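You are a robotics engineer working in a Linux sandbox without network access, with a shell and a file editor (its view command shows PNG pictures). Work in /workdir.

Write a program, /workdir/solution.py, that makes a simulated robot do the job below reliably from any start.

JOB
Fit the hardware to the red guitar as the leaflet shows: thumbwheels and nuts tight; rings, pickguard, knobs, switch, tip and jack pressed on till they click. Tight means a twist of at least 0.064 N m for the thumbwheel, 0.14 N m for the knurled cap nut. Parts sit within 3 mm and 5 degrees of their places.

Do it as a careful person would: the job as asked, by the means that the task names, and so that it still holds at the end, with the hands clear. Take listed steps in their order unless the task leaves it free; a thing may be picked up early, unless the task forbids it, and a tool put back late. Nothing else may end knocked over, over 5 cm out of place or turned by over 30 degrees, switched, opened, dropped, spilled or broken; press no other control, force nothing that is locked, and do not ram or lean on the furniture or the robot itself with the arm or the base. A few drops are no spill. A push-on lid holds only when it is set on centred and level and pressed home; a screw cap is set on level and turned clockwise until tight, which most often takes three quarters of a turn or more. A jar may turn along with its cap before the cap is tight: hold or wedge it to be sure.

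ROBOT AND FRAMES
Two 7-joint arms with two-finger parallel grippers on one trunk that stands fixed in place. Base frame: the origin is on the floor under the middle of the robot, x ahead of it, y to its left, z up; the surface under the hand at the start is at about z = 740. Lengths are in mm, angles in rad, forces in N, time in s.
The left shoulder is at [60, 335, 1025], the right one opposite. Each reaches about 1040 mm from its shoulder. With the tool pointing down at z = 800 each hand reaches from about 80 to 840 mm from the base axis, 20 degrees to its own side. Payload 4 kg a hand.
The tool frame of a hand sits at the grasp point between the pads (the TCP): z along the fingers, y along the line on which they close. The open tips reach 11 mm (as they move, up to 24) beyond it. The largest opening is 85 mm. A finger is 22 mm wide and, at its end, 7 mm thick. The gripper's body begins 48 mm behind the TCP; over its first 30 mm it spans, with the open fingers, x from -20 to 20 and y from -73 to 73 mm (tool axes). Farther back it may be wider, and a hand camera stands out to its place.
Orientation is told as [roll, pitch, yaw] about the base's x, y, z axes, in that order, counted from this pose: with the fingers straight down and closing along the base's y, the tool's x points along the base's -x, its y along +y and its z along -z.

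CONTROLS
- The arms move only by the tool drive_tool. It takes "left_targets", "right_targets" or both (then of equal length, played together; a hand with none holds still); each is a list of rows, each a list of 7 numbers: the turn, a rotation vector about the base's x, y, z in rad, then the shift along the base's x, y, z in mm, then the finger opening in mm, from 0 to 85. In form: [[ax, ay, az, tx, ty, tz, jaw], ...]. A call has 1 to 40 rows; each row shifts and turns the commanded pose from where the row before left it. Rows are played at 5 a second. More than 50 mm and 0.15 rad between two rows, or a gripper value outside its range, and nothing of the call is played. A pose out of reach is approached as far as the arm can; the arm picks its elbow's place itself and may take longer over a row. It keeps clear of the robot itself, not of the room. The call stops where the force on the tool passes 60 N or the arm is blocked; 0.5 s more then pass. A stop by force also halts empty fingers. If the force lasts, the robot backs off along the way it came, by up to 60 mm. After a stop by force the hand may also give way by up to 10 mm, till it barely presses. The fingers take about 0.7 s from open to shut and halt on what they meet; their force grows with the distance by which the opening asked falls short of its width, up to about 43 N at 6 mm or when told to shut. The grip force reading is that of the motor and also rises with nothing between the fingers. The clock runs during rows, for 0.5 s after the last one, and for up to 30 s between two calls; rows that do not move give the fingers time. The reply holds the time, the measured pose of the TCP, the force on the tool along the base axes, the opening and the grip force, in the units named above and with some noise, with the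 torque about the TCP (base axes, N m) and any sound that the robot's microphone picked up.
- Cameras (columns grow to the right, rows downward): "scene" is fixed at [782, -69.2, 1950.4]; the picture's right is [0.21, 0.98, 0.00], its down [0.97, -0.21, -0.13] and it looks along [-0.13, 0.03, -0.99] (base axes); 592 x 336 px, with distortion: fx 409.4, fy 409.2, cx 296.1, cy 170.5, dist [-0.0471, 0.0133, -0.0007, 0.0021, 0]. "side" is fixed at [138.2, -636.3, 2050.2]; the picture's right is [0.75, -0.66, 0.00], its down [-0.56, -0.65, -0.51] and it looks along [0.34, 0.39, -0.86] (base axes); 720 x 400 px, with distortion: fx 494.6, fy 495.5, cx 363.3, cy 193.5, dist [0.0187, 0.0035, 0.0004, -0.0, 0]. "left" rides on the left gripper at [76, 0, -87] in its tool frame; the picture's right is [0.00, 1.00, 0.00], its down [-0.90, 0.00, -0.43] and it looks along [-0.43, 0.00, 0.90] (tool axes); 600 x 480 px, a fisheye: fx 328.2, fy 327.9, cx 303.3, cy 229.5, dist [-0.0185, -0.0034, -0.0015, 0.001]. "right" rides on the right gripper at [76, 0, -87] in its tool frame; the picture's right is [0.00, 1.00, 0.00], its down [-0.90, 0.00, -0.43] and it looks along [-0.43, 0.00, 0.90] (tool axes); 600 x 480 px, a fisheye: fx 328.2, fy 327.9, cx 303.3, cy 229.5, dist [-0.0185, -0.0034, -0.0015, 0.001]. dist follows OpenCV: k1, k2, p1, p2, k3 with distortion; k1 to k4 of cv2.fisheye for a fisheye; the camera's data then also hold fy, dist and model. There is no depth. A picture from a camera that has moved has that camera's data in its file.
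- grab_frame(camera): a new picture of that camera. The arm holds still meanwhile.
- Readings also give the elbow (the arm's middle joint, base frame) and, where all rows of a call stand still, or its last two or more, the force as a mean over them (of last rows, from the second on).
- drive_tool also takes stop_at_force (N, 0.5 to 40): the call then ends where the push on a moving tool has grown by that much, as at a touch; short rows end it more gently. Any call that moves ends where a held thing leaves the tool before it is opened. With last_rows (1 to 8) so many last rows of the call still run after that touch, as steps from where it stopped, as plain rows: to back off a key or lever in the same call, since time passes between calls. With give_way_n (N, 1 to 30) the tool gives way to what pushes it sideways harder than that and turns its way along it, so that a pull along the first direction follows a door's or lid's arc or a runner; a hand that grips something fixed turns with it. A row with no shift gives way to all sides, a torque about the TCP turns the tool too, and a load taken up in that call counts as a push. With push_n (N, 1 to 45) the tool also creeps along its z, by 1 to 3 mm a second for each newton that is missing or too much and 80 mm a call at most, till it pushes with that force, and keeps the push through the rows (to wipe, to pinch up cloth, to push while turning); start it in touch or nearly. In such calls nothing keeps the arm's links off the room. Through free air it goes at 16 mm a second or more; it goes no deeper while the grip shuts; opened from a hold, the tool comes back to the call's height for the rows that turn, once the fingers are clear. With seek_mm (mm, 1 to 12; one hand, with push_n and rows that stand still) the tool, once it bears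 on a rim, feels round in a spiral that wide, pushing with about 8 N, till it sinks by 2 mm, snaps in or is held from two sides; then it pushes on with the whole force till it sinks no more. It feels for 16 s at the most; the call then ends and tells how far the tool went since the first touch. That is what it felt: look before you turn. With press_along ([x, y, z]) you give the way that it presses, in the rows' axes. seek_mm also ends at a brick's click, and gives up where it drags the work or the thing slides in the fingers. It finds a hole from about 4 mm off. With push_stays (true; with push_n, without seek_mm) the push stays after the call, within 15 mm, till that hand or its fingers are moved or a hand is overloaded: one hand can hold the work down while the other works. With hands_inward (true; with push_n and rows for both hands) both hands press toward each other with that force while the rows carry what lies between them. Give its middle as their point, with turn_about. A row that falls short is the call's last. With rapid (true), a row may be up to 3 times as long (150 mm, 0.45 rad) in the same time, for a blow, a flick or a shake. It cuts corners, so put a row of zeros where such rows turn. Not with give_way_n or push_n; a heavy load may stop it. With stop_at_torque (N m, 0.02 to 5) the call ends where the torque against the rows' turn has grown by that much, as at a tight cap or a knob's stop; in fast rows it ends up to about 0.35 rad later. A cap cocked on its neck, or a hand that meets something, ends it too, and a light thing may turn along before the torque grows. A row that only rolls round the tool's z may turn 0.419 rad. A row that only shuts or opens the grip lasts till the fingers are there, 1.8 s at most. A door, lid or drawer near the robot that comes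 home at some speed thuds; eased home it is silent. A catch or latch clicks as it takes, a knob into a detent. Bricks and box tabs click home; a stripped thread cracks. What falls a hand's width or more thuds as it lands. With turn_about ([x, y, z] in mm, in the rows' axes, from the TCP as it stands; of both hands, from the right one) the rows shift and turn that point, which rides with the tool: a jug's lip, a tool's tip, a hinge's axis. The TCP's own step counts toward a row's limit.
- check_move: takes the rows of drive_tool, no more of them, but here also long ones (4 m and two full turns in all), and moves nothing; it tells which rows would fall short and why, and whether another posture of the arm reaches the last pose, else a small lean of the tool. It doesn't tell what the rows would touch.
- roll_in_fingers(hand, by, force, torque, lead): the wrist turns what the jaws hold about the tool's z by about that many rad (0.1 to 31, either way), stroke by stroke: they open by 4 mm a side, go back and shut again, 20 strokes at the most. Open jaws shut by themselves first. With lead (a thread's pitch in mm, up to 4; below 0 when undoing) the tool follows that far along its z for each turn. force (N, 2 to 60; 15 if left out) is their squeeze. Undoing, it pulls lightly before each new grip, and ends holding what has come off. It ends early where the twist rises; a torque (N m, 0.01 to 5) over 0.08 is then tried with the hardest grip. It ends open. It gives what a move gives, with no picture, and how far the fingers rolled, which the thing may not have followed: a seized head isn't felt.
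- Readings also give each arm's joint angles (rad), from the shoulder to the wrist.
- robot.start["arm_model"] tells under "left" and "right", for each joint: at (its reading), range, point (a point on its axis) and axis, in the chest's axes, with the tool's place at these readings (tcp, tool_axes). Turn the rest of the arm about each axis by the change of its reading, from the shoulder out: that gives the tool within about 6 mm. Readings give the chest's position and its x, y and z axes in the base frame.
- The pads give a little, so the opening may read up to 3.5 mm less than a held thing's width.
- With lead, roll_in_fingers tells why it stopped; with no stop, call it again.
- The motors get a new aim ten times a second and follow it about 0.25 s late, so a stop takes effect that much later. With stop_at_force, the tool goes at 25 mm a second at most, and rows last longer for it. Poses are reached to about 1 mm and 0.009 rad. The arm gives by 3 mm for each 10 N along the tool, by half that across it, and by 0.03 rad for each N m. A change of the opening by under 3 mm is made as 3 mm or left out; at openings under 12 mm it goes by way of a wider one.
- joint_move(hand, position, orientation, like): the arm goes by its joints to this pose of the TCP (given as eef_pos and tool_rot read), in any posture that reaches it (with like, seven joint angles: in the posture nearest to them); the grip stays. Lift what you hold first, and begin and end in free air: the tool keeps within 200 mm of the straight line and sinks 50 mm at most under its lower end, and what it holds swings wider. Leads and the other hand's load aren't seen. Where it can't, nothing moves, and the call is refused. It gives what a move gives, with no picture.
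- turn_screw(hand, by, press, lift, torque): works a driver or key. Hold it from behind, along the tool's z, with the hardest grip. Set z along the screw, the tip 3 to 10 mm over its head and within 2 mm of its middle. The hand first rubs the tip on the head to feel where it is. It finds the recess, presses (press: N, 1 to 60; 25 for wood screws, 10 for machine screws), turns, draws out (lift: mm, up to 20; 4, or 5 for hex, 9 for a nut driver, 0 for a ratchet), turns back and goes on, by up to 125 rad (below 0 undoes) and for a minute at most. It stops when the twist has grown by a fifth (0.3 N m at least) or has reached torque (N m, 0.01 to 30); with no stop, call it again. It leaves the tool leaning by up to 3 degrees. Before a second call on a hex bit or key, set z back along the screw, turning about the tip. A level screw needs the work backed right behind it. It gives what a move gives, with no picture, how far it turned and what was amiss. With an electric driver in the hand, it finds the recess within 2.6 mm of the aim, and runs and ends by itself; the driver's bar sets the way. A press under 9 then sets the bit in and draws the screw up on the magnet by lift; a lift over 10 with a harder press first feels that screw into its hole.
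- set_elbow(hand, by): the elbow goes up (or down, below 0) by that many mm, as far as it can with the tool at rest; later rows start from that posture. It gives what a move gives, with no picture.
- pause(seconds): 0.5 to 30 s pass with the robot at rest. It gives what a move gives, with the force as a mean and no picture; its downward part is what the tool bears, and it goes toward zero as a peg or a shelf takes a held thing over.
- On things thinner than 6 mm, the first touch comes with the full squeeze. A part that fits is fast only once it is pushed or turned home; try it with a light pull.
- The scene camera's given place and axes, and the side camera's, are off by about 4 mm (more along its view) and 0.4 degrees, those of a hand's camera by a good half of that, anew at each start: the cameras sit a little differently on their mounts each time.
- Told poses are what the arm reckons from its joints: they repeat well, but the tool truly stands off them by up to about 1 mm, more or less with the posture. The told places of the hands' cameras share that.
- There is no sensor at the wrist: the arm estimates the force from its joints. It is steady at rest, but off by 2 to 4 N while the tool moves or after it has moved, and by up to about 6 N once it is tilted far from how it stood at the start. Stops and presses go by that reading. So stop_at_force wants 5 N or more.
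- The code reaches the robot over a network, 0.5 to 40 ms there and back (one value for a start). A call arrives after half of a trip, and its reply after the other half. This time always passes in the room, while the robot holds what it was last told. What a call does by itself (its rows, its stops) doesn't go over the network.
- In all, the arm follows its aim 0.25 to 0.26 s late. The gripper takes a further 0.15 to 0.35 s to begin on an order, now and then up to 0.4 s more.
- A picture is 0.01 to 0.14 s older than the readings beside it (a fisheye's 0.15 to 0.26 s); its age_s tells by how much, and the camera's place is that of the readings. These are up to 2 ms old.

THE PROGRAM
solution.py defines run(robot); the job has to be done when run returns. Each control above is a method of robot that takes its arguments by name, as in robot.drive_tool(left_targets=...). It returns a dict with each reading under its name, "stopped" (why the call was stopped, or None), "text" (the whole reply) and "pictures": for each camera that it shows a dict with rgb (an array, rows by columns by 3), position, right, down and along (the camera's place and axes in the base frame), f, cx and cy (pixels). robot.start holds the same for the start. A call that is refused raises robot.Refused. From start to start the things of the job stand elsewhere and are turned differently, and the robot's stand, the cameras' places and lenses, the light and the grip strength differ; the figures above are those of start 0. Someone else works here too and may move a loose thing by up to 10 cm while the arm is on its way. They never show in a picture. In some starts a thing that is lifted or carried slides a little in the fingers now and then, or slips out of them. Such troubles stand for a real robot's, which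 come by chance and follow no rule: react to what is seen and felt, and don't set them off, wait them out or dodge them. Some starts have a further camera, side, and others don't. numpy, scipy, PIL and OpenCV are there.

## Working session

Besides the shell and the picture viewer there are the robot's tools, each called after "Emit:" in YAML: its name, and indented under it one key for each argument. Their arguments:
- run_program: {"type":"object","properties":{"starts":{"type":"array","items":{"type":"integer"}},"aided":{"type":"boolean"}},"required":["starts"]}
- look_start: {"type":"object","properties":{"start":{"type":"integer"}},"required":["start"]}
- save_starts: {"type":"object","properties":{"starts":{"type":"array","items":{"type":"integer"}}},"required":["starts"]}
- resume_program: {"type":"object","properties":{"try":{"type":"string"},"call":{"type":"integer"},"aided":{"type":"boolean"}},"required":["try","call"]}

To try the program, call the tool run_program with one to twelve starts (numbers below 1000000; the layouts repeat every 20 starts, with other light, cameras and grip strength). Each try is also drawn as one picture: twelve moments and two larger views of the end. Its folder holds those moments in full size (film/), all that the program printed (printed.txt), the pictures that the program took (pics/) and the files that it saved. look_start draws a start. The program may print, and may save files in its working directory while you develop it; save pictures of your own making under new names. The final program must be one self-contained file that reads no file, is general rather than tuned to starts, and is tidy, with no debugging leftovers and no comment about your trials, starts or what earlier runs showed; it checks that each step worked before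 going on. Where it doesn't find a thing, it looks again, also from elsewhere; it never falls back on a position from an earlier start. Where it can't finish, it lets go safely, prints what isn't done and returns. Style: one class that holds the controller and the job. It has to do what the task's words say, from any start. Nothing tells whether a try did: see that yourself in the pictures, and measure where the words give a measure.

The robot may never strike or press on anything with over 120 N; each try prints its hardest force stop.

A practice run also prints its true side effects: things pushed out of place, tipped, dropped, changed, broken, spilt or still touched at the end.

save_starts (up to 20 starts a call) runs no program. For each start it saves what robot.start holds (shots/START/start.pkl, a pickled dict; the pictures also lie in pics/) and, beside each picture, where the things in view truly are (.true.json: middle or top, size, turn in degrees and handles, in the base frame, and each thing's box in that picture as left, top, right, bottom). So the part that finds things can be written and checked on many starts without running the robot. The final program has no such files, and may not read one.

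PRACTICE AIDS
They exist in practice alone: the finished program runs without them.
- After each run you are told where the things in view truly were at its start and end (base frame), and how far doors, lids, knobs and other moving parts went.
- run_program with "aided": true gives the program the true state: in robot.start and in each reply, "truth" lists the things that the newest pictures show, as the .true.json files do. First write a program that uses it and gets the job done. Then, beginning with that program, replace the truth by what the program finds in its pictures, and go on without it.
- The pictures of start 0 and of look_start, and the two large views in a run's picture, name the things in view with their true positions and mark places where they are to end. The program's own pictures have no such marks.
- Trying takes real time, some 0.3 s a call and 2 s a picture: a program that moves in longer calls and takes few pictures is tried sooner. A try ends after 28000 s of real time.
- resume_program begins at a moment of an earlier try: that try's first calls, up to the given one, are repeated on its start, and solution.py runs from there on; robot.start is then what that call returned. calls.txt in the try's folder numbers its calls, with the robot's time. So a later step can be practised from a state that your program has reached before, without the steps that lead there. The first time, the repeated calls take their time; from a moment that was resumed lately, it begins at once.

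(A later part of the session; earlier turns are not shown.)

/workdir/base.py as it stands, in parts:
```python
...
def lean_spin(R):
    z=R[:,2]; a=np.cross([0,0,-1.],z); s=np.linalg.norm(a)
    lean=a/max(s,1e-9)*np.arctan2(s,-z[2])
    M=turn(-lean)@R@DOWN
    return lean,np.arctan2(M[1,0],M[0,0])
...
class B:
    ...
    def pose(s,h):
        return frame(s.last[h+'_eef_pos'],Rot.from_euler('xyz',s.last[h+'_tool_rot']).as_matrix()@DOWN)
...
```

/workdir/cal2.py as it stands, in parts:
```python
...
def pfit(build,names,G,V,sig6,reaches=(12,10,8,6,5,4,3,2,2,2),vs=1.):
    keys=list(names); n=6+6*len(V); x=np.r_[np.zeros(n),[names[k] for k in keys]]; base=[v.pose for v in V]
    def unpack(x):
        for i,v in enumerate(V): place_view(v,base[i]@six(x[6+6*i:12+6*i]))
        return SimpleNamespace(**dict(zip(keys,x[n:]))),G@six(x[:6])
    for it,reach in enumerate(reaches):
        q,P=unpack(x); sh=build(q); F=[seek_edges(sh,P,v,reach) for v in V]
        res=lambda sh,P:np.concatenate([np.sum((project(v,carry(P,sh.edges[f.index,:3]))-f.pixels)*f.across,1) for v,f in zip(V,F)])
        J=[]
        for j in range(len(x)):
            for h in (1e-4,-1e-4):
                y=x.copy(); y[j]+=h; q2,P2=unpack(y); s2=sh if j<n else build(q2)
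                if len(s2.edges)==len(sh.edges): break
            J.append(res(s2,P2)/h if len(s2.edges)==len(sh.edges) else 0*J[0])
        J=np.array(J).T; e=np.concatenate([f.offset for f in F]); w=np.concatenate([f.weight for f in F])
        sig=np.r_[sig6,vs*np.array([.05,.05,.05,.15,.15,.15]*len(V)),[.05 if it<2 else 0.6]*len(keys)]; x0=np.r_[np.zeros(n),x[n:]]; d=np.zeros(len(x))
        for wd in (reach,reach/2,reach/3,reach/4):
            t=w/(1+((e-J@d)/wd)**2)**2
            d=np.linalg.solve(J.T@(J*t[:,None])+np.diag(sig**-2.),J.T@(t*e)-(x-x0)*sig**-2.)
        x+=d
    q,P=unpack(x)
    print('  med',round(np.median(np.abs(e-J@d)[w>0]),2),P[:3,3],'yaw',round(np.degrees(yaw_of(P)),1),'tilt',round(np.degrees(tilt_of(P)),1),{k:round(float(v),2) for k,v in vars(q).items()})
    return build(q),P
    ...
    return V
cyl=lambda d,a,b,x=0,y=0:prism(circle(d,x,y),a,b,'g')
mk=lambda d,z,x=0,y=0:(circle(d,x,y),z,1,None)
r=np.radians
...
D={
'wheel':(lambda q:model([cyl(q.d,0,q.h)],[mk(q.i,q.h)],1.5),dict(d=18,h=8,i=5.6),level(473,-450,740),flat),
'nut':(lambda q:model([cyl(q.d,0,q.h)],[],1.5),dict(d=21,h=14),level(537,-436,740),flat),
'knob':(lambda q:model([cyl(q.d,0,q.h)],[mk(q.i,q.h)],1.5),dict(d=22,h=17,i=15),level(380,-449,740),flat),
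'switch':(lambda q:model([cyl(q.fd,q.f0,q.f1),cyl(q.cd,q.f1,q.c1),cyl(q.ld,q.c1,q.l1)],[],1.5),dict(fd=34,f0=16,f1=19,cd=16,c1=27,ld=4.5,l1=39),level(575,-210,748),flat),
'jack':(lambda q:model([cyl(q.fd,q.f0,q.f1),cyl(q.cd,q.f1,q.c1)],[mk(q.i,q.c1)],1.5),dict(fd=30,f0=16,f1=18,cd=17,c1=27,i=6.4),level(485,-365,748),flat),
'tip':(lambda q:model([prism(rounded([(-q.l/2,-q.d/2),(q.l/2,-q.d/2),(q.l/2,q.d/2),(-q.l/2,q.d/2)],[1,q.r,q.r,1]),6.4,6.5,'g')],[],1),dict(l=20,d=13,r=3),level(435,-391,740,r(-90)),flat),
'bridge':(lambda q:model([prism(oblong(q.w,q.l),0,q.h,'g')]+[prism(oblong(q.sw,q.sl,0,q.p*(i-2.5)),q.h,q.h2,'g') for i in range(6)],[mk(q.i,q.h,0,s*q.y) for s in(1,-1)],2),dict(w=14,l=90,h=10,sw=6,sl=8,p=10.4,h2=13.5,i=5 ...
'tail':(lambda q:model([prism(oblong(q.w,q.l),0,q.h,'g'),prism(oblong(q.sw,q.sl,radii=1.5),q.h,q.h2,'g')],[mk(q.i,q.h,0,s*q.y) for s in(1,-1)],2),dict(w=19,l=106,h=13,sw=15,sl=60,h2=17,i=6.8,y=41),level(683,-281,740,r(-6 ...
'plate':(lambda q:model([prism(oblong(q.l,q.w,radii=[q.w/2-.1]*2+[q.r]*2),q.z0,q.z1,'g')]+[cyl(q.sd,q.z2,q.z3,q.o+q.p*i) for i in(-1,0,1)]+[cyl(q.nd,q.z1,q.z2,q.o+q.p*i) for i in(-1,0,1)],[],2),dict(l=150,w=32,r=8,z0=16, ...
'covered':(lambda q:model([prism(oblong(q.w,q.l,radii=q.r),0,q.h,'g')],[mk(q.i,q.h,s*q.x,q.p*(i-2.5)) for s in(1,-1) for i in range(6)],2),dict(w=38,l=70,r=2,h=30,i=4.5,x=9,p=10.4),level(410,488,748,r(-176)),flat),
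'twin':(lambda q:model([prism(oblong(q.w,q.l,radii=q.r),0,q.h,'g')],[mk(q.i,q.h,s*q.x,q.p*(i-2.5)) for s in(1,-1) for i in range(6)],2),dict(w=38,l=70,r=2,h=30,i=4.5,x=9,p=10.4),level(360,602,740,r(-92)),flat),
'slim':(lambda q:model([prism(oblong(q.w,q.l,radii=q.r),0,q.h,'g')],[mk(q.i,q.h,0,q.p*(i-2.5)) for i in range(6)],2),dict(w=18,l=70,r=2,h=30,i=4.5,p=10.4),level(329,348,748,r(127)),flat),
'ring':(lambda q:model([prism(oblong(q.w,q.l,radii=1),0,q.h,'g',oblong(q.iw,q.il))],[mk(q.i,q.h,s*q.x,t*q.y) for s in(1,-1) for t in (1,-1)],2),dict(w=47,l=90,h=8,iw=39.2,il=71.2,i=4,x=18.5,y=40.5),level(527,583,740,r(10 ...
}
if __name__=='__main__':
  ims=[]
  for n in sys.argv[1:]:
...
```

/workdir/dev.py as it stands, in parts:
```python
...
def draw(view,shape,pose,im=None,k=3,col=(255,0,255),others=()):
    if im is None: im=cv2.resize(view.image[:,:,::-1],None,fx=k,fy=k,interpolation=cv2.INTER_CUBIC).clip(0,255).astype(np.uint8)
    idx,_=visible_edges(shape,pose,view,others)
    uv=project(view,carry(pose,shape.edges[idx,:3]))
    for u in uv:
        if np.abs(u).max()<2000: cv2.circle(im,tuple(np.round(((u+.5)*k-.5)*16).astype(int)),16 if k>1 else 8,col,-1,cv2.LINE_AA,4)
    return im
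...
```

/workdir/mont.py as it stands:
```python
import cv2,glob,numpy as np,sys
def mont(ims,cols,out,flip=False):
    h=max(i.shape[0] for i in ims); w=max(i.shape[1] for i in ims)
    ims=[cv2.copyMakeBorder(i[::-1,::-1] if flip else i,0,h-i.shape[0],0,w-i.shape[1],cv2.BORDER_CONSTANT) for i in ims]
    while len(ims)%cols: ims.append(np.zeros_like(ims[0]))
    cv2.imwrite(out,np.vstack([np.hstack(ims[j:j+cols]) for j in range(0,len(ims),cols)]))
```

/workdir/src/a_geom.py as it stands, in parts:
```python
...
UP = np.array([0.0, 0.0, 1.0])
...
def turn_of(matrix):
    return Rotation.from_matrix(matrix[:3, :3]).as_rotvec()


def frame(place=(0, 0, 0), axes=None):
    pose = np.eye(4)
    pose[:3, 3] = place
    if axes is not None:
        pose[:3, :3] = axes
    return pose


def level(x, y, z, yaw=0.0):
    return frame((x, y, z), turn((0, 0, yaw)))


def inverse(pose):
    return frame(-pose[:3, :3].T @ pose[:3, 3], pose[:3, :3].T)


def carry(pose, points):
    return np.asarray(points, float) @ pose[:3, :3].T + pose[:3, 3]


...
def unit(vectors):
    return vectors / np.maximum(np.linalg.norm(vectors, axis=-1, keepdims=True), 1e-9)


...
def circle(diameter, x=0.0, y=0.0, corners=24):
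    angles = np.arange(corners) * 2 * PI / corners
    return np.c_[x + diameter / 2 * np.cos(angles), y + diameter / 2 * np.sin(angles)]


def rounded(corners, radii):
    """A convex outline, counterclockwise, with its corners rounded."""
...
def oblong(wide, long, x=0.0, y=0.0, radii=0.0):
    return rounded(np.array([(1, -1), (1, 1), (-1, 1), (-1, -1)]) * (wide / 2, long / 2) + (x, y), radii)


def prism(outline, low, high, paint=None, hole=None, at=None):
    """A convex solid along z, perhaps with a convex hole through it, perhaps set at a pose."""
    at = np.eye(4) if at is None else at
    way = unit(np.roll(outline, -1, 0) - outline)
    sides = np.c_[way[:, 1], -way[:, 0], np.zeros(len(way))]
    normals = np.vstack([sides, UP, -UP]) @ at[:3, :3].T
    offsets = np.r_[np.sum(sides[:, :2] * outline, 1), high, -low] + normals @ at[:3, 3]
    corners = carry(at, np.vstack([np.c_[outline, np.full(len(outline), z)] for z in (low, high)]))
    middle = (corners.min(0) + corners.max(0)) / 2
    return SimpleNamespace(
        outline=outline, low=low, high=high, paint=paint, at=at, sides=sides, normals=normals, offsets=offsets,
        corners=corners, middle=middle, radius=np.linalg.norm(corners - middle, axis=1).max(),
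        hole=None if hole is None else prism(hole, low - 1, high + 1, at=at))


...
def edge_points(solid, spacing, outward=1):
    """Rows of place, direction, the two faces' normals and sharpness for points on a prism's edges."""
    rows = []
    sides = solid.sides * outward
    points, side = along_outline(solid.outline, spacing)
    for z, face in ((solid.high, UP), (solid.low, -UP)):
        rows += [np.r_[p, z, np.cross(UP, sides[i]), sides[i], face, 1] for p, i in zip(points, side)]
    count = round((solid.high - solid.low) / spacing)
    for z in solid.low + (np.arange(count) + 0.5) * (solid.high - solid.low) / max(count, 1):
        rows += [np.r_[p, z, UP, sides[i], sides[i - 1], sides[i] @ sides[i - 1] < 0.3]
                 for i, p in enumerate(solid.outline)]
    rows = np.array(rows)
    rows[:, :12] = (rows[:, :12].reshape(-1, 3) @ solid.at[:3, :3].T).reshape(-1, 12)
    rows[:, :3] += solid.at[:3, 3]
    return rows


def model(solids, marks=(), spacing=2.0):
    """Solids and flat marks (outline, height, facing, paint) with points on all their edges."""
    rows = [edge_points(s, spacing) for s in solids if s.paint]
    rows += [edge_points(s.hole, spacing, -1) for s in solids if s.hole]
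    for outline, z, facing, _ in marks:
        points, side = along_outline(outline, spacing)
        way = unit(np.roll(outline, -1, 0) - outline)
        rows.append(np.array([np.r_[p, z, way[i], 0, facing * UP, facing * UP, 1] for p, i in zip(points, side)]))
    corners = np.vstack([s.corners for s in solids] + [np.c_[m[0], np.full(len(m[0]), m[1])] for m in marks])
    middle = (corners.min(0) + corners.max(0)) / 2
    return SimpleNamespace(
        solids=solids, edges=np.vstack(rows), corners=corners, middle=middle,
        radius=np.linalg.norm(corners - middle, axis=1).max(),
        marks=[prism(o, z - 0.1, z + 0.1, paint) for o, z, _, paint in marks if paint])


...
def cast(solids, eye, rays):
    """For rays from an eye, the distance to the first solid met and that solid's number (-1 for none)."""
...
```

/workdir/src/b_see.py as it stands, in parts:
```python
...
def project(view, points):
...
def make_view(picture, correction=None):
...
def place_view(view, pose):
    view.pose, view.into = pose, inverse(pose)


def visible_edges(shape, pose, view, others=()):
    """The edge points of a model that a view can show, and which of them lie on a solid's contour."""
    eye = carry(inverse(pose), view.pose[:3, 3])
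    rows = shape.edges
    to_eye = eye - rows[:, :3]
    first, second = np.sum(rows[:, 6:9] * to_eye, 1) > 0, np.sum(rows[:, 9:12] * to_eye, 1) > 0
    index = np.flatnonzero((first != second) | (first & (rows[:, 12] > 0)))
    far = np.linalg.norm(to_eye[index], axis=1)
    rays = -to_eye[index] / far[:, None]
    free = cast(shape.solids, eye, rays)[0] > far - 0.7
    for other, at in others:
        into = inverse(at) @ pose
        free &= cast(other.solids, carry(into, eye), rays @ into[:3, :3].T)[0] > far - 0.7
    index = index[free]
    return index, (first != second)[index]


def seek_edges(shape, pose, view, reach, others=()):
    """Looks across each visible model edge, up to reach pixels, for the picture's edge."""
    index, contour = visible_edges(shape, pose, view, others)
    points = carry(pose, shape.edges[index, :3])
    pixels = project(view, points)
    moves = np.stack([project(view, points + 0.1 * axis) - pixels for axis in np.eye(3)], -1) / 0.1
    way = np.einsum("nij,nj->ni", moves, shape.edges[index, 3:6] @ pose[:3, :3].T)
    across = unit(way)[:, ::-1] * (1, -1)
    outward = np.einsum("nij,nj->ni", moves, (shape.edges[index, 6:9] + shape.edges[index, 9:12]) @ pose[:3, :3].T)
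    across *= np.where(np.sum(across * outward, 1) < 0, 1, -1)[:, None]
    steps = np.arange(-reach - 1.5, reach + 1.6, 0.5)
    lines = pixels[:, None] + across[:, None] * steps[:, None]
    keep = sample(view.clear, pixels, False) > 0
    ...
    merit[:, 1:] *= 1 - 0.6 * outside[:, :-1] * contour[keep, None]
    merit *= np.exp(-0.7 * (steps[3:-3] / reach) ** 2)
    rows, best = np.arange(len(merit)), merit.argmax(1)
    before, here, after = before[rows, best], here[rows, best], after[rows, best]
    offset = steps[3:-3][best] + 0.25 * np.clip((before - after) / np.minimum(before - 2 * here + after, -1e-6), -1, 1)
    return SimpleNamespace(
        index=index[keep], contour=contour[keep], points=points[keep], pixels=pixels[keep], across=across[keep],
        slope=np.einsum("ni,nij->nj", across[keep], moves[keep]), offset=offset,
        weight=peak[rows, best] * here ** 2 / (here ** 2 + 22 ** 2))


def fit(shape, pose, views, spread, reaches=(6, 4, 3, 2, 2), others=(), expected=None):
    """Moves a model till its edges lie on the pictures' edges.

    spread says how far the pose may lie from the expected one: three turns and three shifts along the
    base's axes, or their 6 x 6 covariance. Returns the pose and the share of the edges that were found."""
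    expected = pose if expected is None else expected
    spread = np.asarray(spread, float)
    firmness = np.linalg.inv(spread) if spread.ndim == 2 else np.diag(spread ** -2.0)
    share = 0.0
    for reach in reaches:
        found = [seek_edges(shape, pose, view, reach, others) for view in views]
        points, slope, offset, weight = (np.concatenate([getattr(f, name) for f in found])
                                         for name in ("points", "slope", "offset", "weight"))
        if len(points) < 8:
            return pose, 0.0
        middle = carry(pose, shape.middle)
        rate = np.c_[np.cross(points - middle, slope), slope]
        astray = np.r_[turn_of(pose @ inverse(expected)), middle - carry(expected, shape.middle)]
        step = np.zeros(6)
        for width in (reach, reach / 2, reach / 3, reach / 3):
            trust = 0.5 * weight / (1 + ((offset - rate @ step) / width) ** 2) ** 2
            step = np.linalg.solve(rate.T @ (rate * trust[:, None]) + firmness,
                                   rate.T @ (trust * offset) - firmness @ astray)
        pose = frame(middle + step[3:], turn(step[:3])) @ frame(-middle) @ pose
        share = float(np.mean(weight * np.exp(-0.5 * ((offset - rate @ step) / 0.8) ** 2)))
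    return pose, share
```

View /workdir/v/a.png

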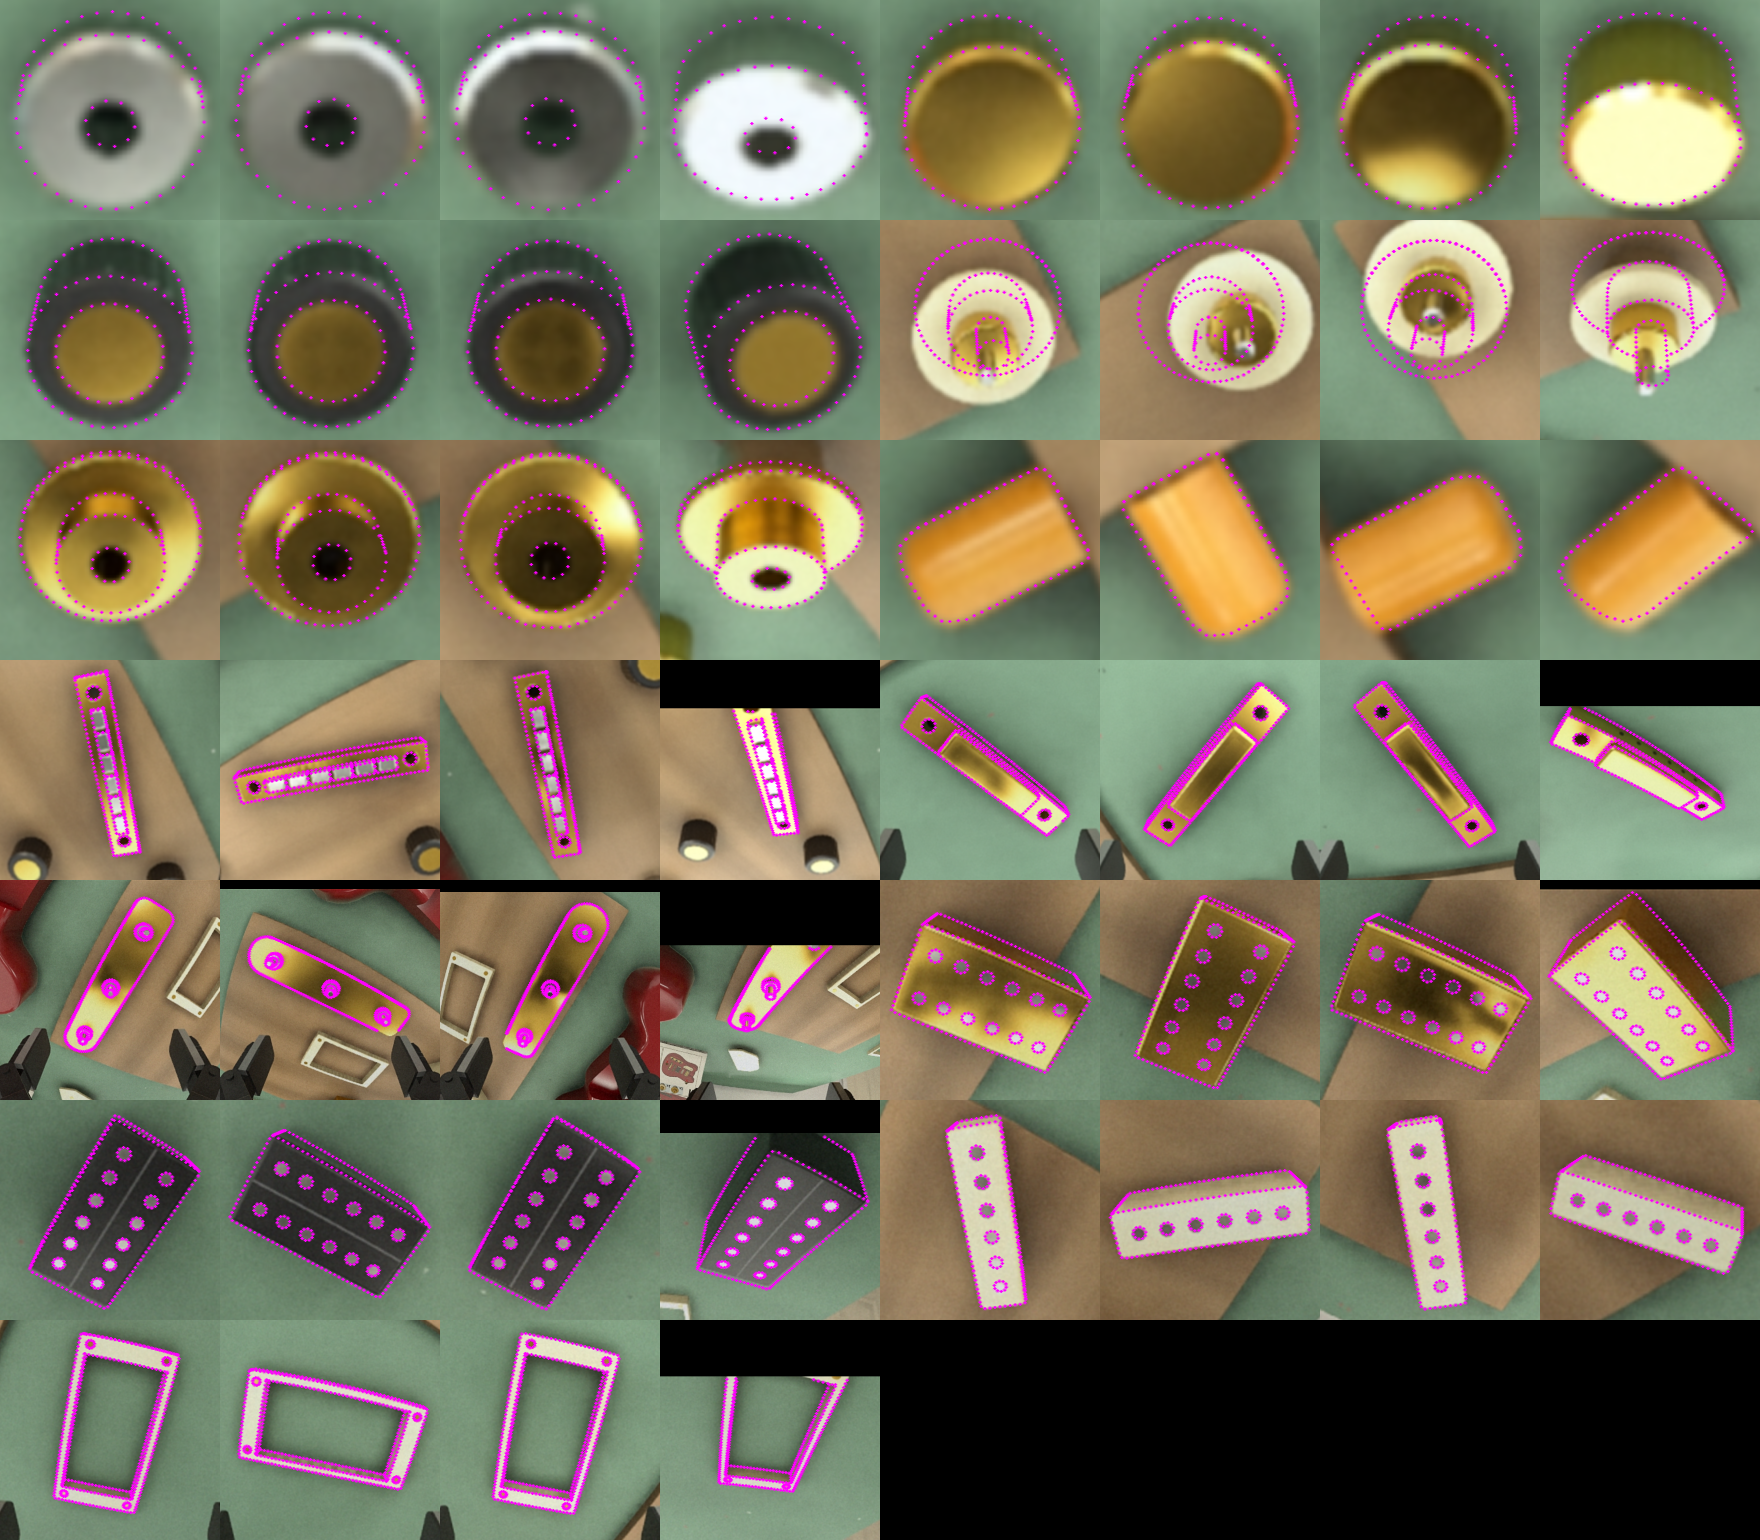

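```bash
cd /workdir; python3 - <<'EOF'
s=open('src/a_geom.py').read()
s=s.replace('''def prism(outline, low, high, paint=None, hole=None, at=None):
    """A convex solid along z, perhaps with a convex hole through it, perhaps set at a pose."""''','''def prism(outline, low, high, paint=None, bevel=(0, 0), hole=None, at=None):
    """A convex solid along z, its low and high edges rounded by bevel, perhaps with a hole through it."""''')
s=s.replace("outline=outline, low=low, high=high, paint=paint, at=at, sides=sides, normals=normals, offsets=offsets,\n        corners=corners, middle=middle, radius","outline=outline, low=low, high=high, paint=paint, bevel=bevel, at=at, sides=sides, normals=normals,\n        offsets=offsets, corners=corners, middle=middle, radius")
s=s.replace('''the two faces' normals and sharpness for points''','''the two faces' normals, sharpness and bevel for points''')
s=s.replace('''    for z, face in ((solid.high, UP), (solid.low, -UP)):
        rows += [np.r_[p, z, np.cross(UP, sides[i]), sides[i], face, 1] for p, i in zip(points, side)]
    count = round((solid.high - solid.low) / spacing)
    for z in solid.low + (np.arange(count) + 0.5) * (solid.high - solid.low) / max(count, 1):
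        rows += [np.r_[p, z, UP, sides[i], sides[i - 1], sides[i] @ sides[i - 1] < 0.3]''','''    for z, face, bevel in zip((solid.low, solid.high), (-UP, UP), solid.bevel):
        rows += [np.r_[p, z, -sides[i, 1], sides[i, 0], 0, sides[i], face, bevel < 2, bevel]
                 for p, i in zip(points, side)]
    low, high = solid.low + solid.bevel[0], solid.high - solid.bevel[1]
    count = round((high - low) / spacing)
    for z in low + (np.arange(count) + 0.5) * (high - low) / max(count, 1):
        rows += [np.r_[p, z, UP, sides[i], sides[i - 1], sides[i] @ sides[i - 1] < 0.3, 0]''')
s=s.replace("facing * UP, facing * UP, 1] for p, i in zip(points, side)]))","facing * UP, facing * UP, 1, 0]\n                              for p, i in zip(points, side)]))")
open('src/a_geom.py','w').write(s)
s=open('src/b_see.py').read()
a=s.index('def visible_edges'); b=s.index("    pixels = project(view, points)")
s=s[:a]+'''def visible_edges(shape, pose, view, others=()):
    """The numbers and places of a model's edge points that a view can show, and which lie on a contour."""
    eye = carry(inverse(pose), view.pose[:3, 3])
    rows = shape.edges
    to_eye = eye - rows[:, :3]
    first, second = np.sum(rows[:, 6:9] * to_eye, 1), np.sum(rows[:, 9:12] * to_eye, 1)
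    contour = (first > 0) != (second > 0)
    index = np.flatnonzero(contour | ((first > 0) & (rows[:, 12] > 0)))
    far = np.linalg.norm(to_eye[index], axis=1)
    rays = -to_eye[index] / far[:, None]
    free = cast(shape.solids, eye, rays)[0] > far - 0.7
    for other, at in others:
        into = inverse(at) @ pose
        free &= cast(other.solids, carry(into, eye), rays @ into[:3, :3].T)[0] > far - 0.7
    index = index[free]
    rows, contour = rows[index], contour[index]
    shares = np.where(contour[:, None], np.abs(np.c_[second[index], first[index]]), 1)
    bulge = unit(shares[:, :1] * rows[:, 6:9] + shares[:, 1:] * rows[:, 9:12]) - rows[:, 6:9] - rows[:, 9:12]
    return index, carry(pose, rows[:, :3] + rows[:, 13:] * bulge), contour


def seek_edges(shape, pose, view, reach, others=()):
    """Looks across each visible model edge, up to reach pixels, for the picture's edge."""
    index, points, contour = visible_edges(shape, pose, view, others)
'''+s[b:]
s=s.replace("""        weight=peak[rows, best] * here ** 2 / (here ** 2 + 22 ** 2))""","""        found=peak[rows, best] * here ** 2 / (here ** 2 + 22 ** 2),
        worth=np.where(contour | (shape.edges[index, 13] == 0), 1, 0.25)[keep])""")
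s=s.replace("""        points, slope, offset, weight = (np.concatenate([getattr(f, name) for f in found])
                                         for name in ("points", "slope", "offset", "weight"))""","""        points, slope, offset, found, worth = (np.concatenate([getattr(edges, name) for edges in sought])
                                               for name in ("points", "slope", "offset", "found", "worth"))""").replace("        found = [seek_edges","        sought = [seek_edges")
s=s.replace("0.5 * weight /","0.5 * found * worth /").replace("share = float(np.mean(weight * np.exp(-0.5 * ((offset - rate @ step) / 0.8) ** 2)))","share = float(np.average(found * np.exp(-0.5 * ((offset - rate @ step) / 0.8) ** 2), weights=worth))")
open('src/b_see.py','w').write(s)
s=open('dev.py').read()
s=s.replace("idx,_=visible_edges","idx,pts,_=visible_edges").replace("project(view,carry(pose,shape.edges[idx,:3]))","project(view,pts)")
open('dev.py','w').write(s)
s=open('cal2.py').read()
s=s.replace("res=lambda sh,P:np.concatenate([np.sum((project(v,carry(P,sh.edges[f.index,:3]))-f.pixels)*f.across,1) for v,f in zip(V,F)])","off=[carry(inverse(P),f.points)-sh.edges[f.index,:3] for f in F]\n        res=lambda sh,P:np.concatenate([np.sum((project(v,carry(P,sh.edges[f.index,:3]+o))-f.pixels)*f.across,1) for v,f,o in zip(V,F,off)])").replace("f.weight","f.found*f.worth")
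s=s.replace("cyl=lambda d,a,b,x=0,y=0:prism(circle(d,x,y),a,b,'g')","cyl=lambda d,a,b,x=0,y=0,bv=(0,0):prism(circle(d,x,y),a,b,'g',bv)")
s=s.replace("model([cyl(q.d,0,q.h)],[mk(q.i,q.h)],1.5),dict(d=18","model([cyl(q.d,0,q.h,bv=(.8,.8))],[mk(q.i,q.h)],1.5),dict(d=18").replace("model([cyl(q.d,0,q.h)],[],1.5),dict(d=21,h=14),level(537,-436,740)","model([cyl(q.d,0,q.h,bv=(.5,1.2))],[],1.5),dict(d=21,h=14),level(541,-431,740)").replace("model([cyl(q.d,0,q.h)],[mk(q.i,q.h)],1.5),dict(d=22,h=17,i=15)","model([cyl(q.d,0,q.h,bv=(.5,1.5))],[mk(q.i,q.h)],1.5),dict(d=22,h=17,i=14)")
s=s.replace("dict(fd=34,f0=16,f1=19,cd=16,c1=27,ld=4.5,l1=39),level(575,-210,748)","dict(fd=33,f0=22,f1=25,cd=16,c1=34,ld=4.5,l1=46),level(578,-208,748)").replace("level(485,-365,748)","level(490,-368,748)")
s=s.replace("radii=q.r),0,q.h,'g')","radii=q.r),0,q.h,'g',(1.2,1.2))").replace("0,q.h,'g',oblong(q.iw,q.il))","0,q.h,'g',hole=oblong(q.iw,q.il))").replace("p=10.4","p=10.2").replace("sw=6,sl=8,p=10.2,h2=13.5","sw=6,sl=8,p=10,h2=13.5")
s=s.replace("q.h,q.h2,'g')],[mk","q.h,q.h2,'g',(0,1.5))],[mk").replace("h=13,sw=15,sl=60,h2=17","h=12,sw=16,sl=58,h2=17").replace("z0=16,z1=19,z2=21,z3=33","z0=17,z1=19,z2=22,z3=33")
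s=s.replace("}\nif __name__","""'guard':(lambda q:model([prism(rounded([(q.x0,q.y0),(q.x1,q.y1),(q.x2,q.y2),(q.x3,q.y3),(q.x4,q.y4),(q.x5,q.y5)],[2,5,12,15,5,2]),q.z0,12,'g')],[mk(q.i,12,s*36.5,0) for s in(1,-1)],2),dict(x0=-52,y0=18,x1=-57.5,y1=-10,x2=-37,y2=-32,x3=22,y3=-32,x4=56,y4=-7,x5=57.5,y5=18,z0=9.5,i=6),level(724,374,740,r(-155))@level(0,7,0),[1,1,10,10,10,.5]),
}
if __name__""")
open('cal2.py','w').write(s)
EOF
python3 cal2.py wheel nut knob jack bridge tail covered twin slim ring plate; python3 cal2.py switch guard
```

```text
wheel
  med 0.69 [ 472.98 -450.13  740.01] yaw -0.2 tilt 0.0 {'d': 17.68, 'h': 8.41, 'i': 5.31}
nut
  med 0.56 [ 540.85 -430.7   740.02] yaw -0.5 tilt 0.0 {'d': 20.71, 'h': 14.07}
knob
  med 0.24 [ 379.76 -449.8   740.01] yaw 1.4 tilt 0.0 {'d': 21.52, 'h': 17.74, 'i': 14.03}
jack
  med 0.36 [ 489.93 -368.16  748.  ] yaw -0.5 tilt 0.0 {'fd': 29.71, 'f0': 16.32, 'f1': 18.22, 'cd': 16.8, 'c1': 27.46, 'i': 5.81}
bridge
  med 0.4 [ 414.59 -222.79  748.02] yaw -107.8 tilt 0.0 {'w': 13.5, 'l': 89.49, 'h': 10.58, 'sw': 5.24, 'sl': 9.92, 'p': 9.95, 'h2': 15.07, 'i': 5.91, 'y': 36.74}
tail
  med 0.34 [ 683.27 -281.95  740.04] yaw -62.6 tilt 0.0 {'w': 18.75, 'l': 105.49, 'h': 11.63, 'sw': 19.08, 'sl': 56.78, 'h2': 14.87, 'i': 7.19, 'y': 40.84}
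covered
  med 0.38 [410.32 487.64 747.99] yaw -176.1 tilt 0.0 {'w': 36.79, 'l': 68.93, 'r': 0.55, 'h': 30.19, 'i': 4.78, 'x': 9.01, 'p': 10.21}
twin
  med 0.26 [360.11 601.72 739.98] yaw -91.8 tilt 0.0 {'w': 36.99, 'l': 68.62, 'r': 0.23, 'h': 30.53, 'i': 4.9, 'x': 8.97, 'p': 10.18}
slim
  med 0.25 [328.95 347.7  748.02] yaw 127.2 tilt 0.0 {'w': 17.65, 'l': 69.45, 'r': 1.52, 'h': 29.83, 'i': 4.73, 'p': 10.16}
ring
  med 0.25 [527.14 582.11 740.11] yaw 106.1 tilt 0.0 {'w': 47.11, 'l': 90.33, 'h': 6.14, 'iw': 39.52, 'il': 71.58, 'i': 3.87, 'x': 18.14, 'y': 40.77}
plate
  med 0.3 [511.14 317.69 748.  ] yaw 0.1 tilt 0.0 {'l': 148.9, 'w': 31.53, 'r': 7.34, 'z0': 18.0, 'z1': 18.0, 'z2': 22.23, 'z3': 31.9, 'sd': 5.97, 'nd': 12.27, 'p': 49.78, 'o': -0.31}
switch
  med 0.3 [ 581.84 -213.91  748.  ] yaw -5.3 tilt 0.0 {'fd': 33.93, 'f0': 16.38, 'f1': 18.93, 'cd': 15.49, 'c1': 28.28, 'ld': 3.74, 'l1': 43.53}
guard
  med 0.19 [726.13 366.05 739.44] yaw -154.8 tilt 0.1 {'x0': -51.2, 'y0': 17.06, 'x1': -59.15, 'y1': -11.83, 'x2': -41.19, 'y2': -32.56, 'x3': 30.07, 'y3': -32.62, 'x4': 56.07, 'y4': -6.04, 'x5': 56.17, 'y5': 17.01, 'z0': 9.96, 'i': 5.99}
```

View /workdir/v/a.png

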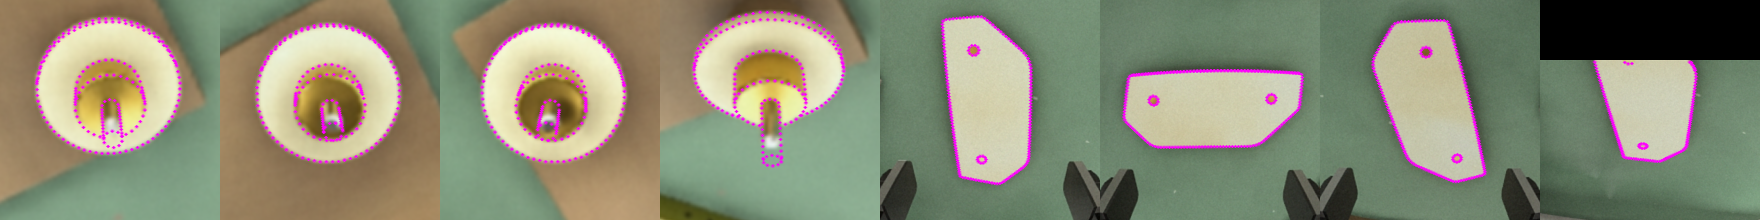

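```bash
cd /workdir; cat > cal3.py <<'EOF'
from cal2 import *
ACROSS=frame(axes=np.array([[1.,0,0],[0,0,-1],[0,1,0]]))  # local x->x, y->z, z->-y
def pads(q,w,tip):
    o=oblong(q.pw,37.5,0,tip-37.5/2,[0,q.r,q.r,0])
    return model([prism(o,a,a+q.t,'k',at=ACROSS) for a in (w/2,-w/2-q.t)],[],1.5)
ims=[]
for h in ('right','left'):
    Ms=[inverse(p['tool'])@make_view(p).told for p in L if p['cam']==h]
    M=frame(np.mean([m[:3,3] for m in Ms],0),Rotation.from_matrix([m[:3,:3] for m in Ms]).mean().as_matrix())
    print(h,M[:3,3],np.std([m[:3,3] for m in Ms],0))
    for p in L:
        if p['cam']==h and p['tag']=='jaw':
            v=make_view(p); place_view(v,M@C[h]); v.clear[335:]=0
            w=p['jaw']; tip=10.6+np.sqrt(56.8**2-(w/2-5.5)**2)-43
            print(w,round(tip,2),end='')
            sh,P=pfit(lambda q:pads(SimpleNamespace(pw=22,r=q.r,t=q.t),q.w,q.tip),dict(w=w,tip=tip,t=6.5,r=4),np.eye(4),[v],[.01,.01,.01,.01,1,.01],(5,4,3,3,2,2,2),.01)
            if h=='right' and w>10 and w not in(70.3,28.0):
                im=draw(v,sh,P,k=4); ims.append(im[4*245:4*365,4*120:4*330])
mont(ims,2,'v/a.png')
EOF
python3 cal3.py
```

```text
right [ 75.74  -0.4  -87.47] [0.55 0.53 0.19]
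85.1 10.65  med 0.14 [-0.   -0.24  0.  ] yaw -0.0 tilt 0.0 {'w': 85.07, 'tip': 11.1, 't': 6.63, 'r': 4.85}
70.3 16.05  med 0.15 [-0.   -0.28  0.  ] yaw -0.0 tilt 0.0 {'w': 70.22, 'tip': 16.67, 't': 6.57, 'r': 5.06}
55.2 19.92  med 0.14 [-0.   -0.27  0.  ] yaw 0.0 tilt 0.0 {'w': 55.22, 'tip': 20.41, 't': 6.58, 'r': 5.19}
40.0 22.52  med 0.16 [-0.   -0.28  0.  ] yaw 0.0 tilt 0.0 {'w': 40.27, 'tip': 22.85, 't': 6.59, 'r': 4.99}
28.0 23.76  med 0.21 [-0.   -0.29  0.  ] yaw 0.0 tilt 0.0 {'w': 28.29, 'tip': 23.96, 't': 6.58, 'r': 4.87}
16.0 24.34  med 0.22 [-0.   -0.28  0.  ] yaw 0.0 tilt 0.0 {'w': 16.3, 'tip': 24.68, 't': 6.6, 'r': 4.8}
0.0 24.13  med 0.17 [ 0.   -0.86  0.  ] yaw -0.0 tilt 0.0 {'w': -0.0, 'tip': 24.43, 't': 6.27, 'r': 5.27}
left [ 75.85  -0.1  -86.33] [0.24 0.27 0.15]
85.1 10.65  med 0.14 [-0.    0.05  0.  ] yaw -0.0 tilt 0.0 {'w': 85.28, 'tip': 11.22, 't': 6.54, 'r': 4.91}
70.3 16.05  med 0.14 [-0.    0.03 -0.  ] yaw -0.0 tilt 0.0 {'w': 70.32, 'tip': 16.62, 't': 6.54, 'r': 5.17}
55.2 19.92  med 0.13 [-0.    0.04  0.  ] yaw -0.0 tilt 0.0 {'w': 55.33, 'tip': 20.35, 't': 6.54, 'r': 5.21}
40.3 22.48  med 0.14 [-0.    0.04 -0.  ] yaw 0.0 tilt 0.0 {'w': 40.36, 'tip': 22.88, 't': 6.55, 'r': 5.17}
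28.3 23.74  med 0.17 [-0.    0.05  0.  ] yaw 0.0 tilt 0.0 {'w': 28.35, 'tip': 24.06, 't': 6.56, 'r': 4.89}
16.5 24.33  med 0.18 [-0.    0.05 -0.  ] yaw 0.0 tilt 0.0 {'w': 16.37, 'tip': 24.58, 't': 6.57, 'r': 5.13}
0.0 24.13  med 0.15 [-0.   -0.52  0.  ] yaw -0.0 tilt 0.0 {'w': -0.0, 'tip': 24.31, 't': 6.25, 'r': 4.94}
```

View /workdir/v/a.png

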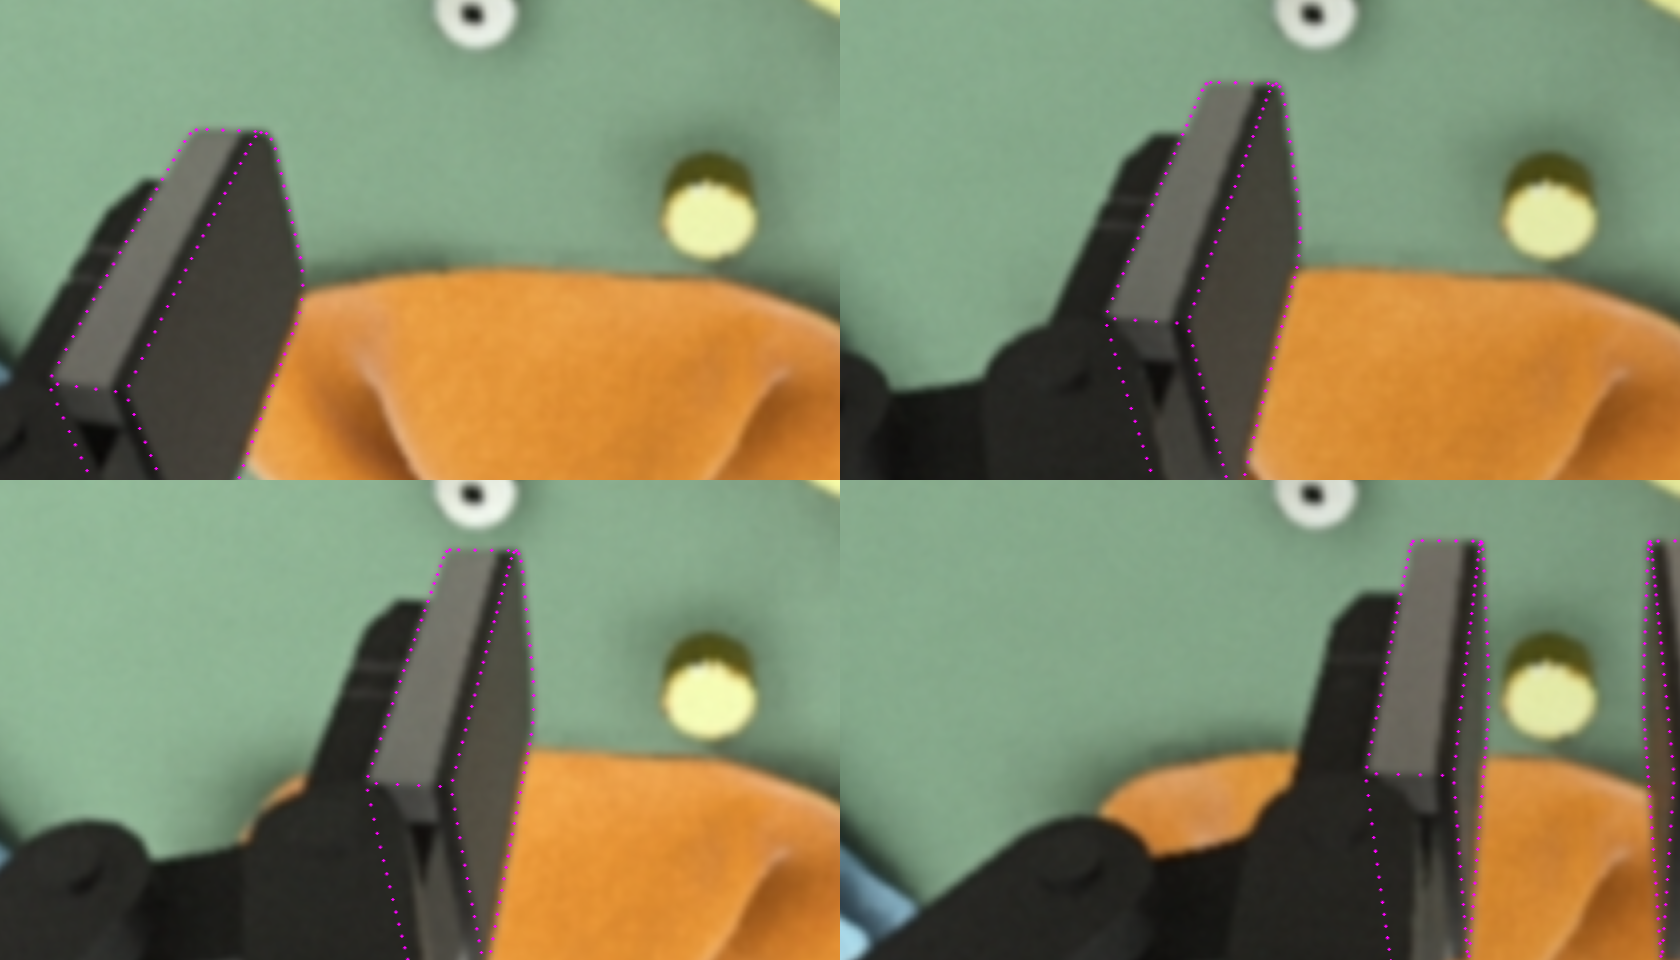

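```bash
cd /workdir; cat > cal4.py <<'EOF'
from cal2 import *
for h in ('right','left'):
    P=[p for p in L if p['cam']==h]
    A=np.vstack([np.c_[p['tool'][:3,:3],np.eye(3)[:,:2]] for p in P]); b=np.concatenate([np.array(p['position'])-p['tool'][:3,3] for p in P])
    x=np.linalg.lstsq(A,b,rcond=None)[0]; r=(b-A@x).reshape(-1,3); print(h,x,r.std(0))
    if h=='right':
      for p,e in list(zip(P,r))[::2]: 
        M=inverse(p['tool'])@make_view(p).told
        print(p['tag'],p['tool'][:3,3],round(lean_spin(p['tool'][:3,:3])[1],2) if 0 else '',M[:3,3],e,1000*turn_of(inverse(inverse(P[0]['tool'])@make_view(P[0]).told)@M))
EOF
python3 cal4.py
```

```text
right [ 75.72  -0.06 -87.41  -0.74  -0.32] [0.2  0.14 0.16]
spin [447.6  54.9 879.2]  [ 76.64  -0.58 -87.73] [-0.18 -0.2   0.32] [0. 0. 0.]
spin [447.4  55.5 880. ]  [ 75.25  -0.3  -87.35] [ 0.24  0.18 -0.06] [ 5.08 -1.14 -0.79]
spin [447.5  55.3 879.7]  [ 76.04   0.78 -87.53] [-0.12  0.06  0.12] [ 2.44 -3.74 -0.14]
guitar [499.3 189.8 849.4]  [ 75.2   -1.07 -87.53] [-0.27 -0.21  0.12] [4.55 0.27 1.16]
guitar [378.4 -41.  839.9]  [ 76.31  -0.47 -87.54] [0.06 0.1  0.13] [ 1.11 -1.13  0.34]
guitar [469.2  -0.9 859.8]  [ 76.2   -0.54 -87.96] [-0.06  0.05  0.24] [ 2.09 -1.58  1.49]
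guitar [447.5  54.2 869.7]  [ 75.76  -0.84 -87.25] [-0.04  0.35 -0.14] [ 2.94  0.47 -0.52]
jaw [ 448.6 -375.4  899.6]  [ 76.36  -0.88 -87.34] [-0.22 -0.1  -0.08] [ 1.6  -1.03 -0.35]
jaw [ 448.6 -375.4  899.6]  [ 76.36  -0.88 -87.34] [-0.22 -0.1  -0.08] [ 1.59 -1.03 -0.39]
jaw [ 448.6 -375.4  899.6]  [ 76.36  -0.88 -87.34] [-0.22 -0.1  -0.08] [ 1.59 -1.03 -0.39]
switch [ 596.  -227.6  815.3]  [ 76.32  -0.75 -87.14] [-0.12 -0.   -0.28] [ 1.37 -1.17 -0.1 ]
switch [ 547.6 -201.9  814.5]  [ 75.13   0.51 -87.38] [-0.05  0.1  -0.03] [ 4.32 -1.99 -1.9 ]
jack [ 505.8 -377.8  814.5]  [ 76.24  -0.56 -87.28] [ 0.04  0.13 -0.13] [ 0.82 -0.65  1.24]
jack [ 457.9 -351.6  814.7]  [ 75.27   0.64 -87.13] [ 0.02 -0.08 -0.28] [ 3.71 -2.8  -1.27]
tip [ 456.1 -404.9  794.6]  [ 76.19  -0.56 -87.65] [0.09 0.1  0.24] [ 1.8  -0.71  0.67]
tip [ 408.2 -378.7  795.1]  [ 75.1    0.82 -87.4 ] [-0.22 -0.17 -0.  ] [ 4.03 -3.73 -1.05]
nut [ 560.9 -447.4  795. ]  [ 76.27  -0.61 -87.31] [-0.    0.09 -0.11] [ 2.04 -2.03  0.74]
nut [ 514.1 -421.4  795.4]  [ 75.29   0.66 -87.65] [ 0.03 -0.11  0.24] [ 3.91 -2.63 -0.78]
wheel [ 494.6 -461.2  795.5]  [ 76.29  -0.51 -87.45] [0.02 0.2  0.04] [ 2.06 -0.    1.07]
wheel [ 446.1 -434.9  795.6]  [ 75.16   0.44 -87.55] [0.01 0.14 0.14] [ 5.23 -2.68 -0.55]
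knob [ 401.6 -459.4  795.5]  [ 76.27  -0.71 -87.5 ] [-0.06  0.01  0.09] [ 1.98 -1.17  1.36]
knob [ 353.5 -434.1  795.3]  [ 75.18   0.49 -87.55] [0.01 0.09 0.14] [ 3.   -2.96 -1.17]
bridge [ 436.9 -234.8  815. ]  [ 76.11  -1.05 -87.45] [-0.08 -0.37  0.04] [ 2.65 -0.15  0.12]
bridge [ 388.9 -208.6  814.7]  [ 75.26   0.45 -87.1 ] [ 0.1   0.09 -0.31] [ 3.11 -2.33 -0.8 ]
tail [ 705.8 -290.6  794.6]  [ 76.46  -0.56 -87.2 ] [-0.14  0.14 -0.21] [2.05 0.44 0.64]
tail [ 652.6 -277.2  794.2]  [ 75.12   0.6  -87.35] [ 0.05 -0.23 -0.06] [ 5.13 -2.67 -1.04]
left [ 75.76  -0.03 -86.32   0.02  -0.27] [0.2  0.17 0.15]
```

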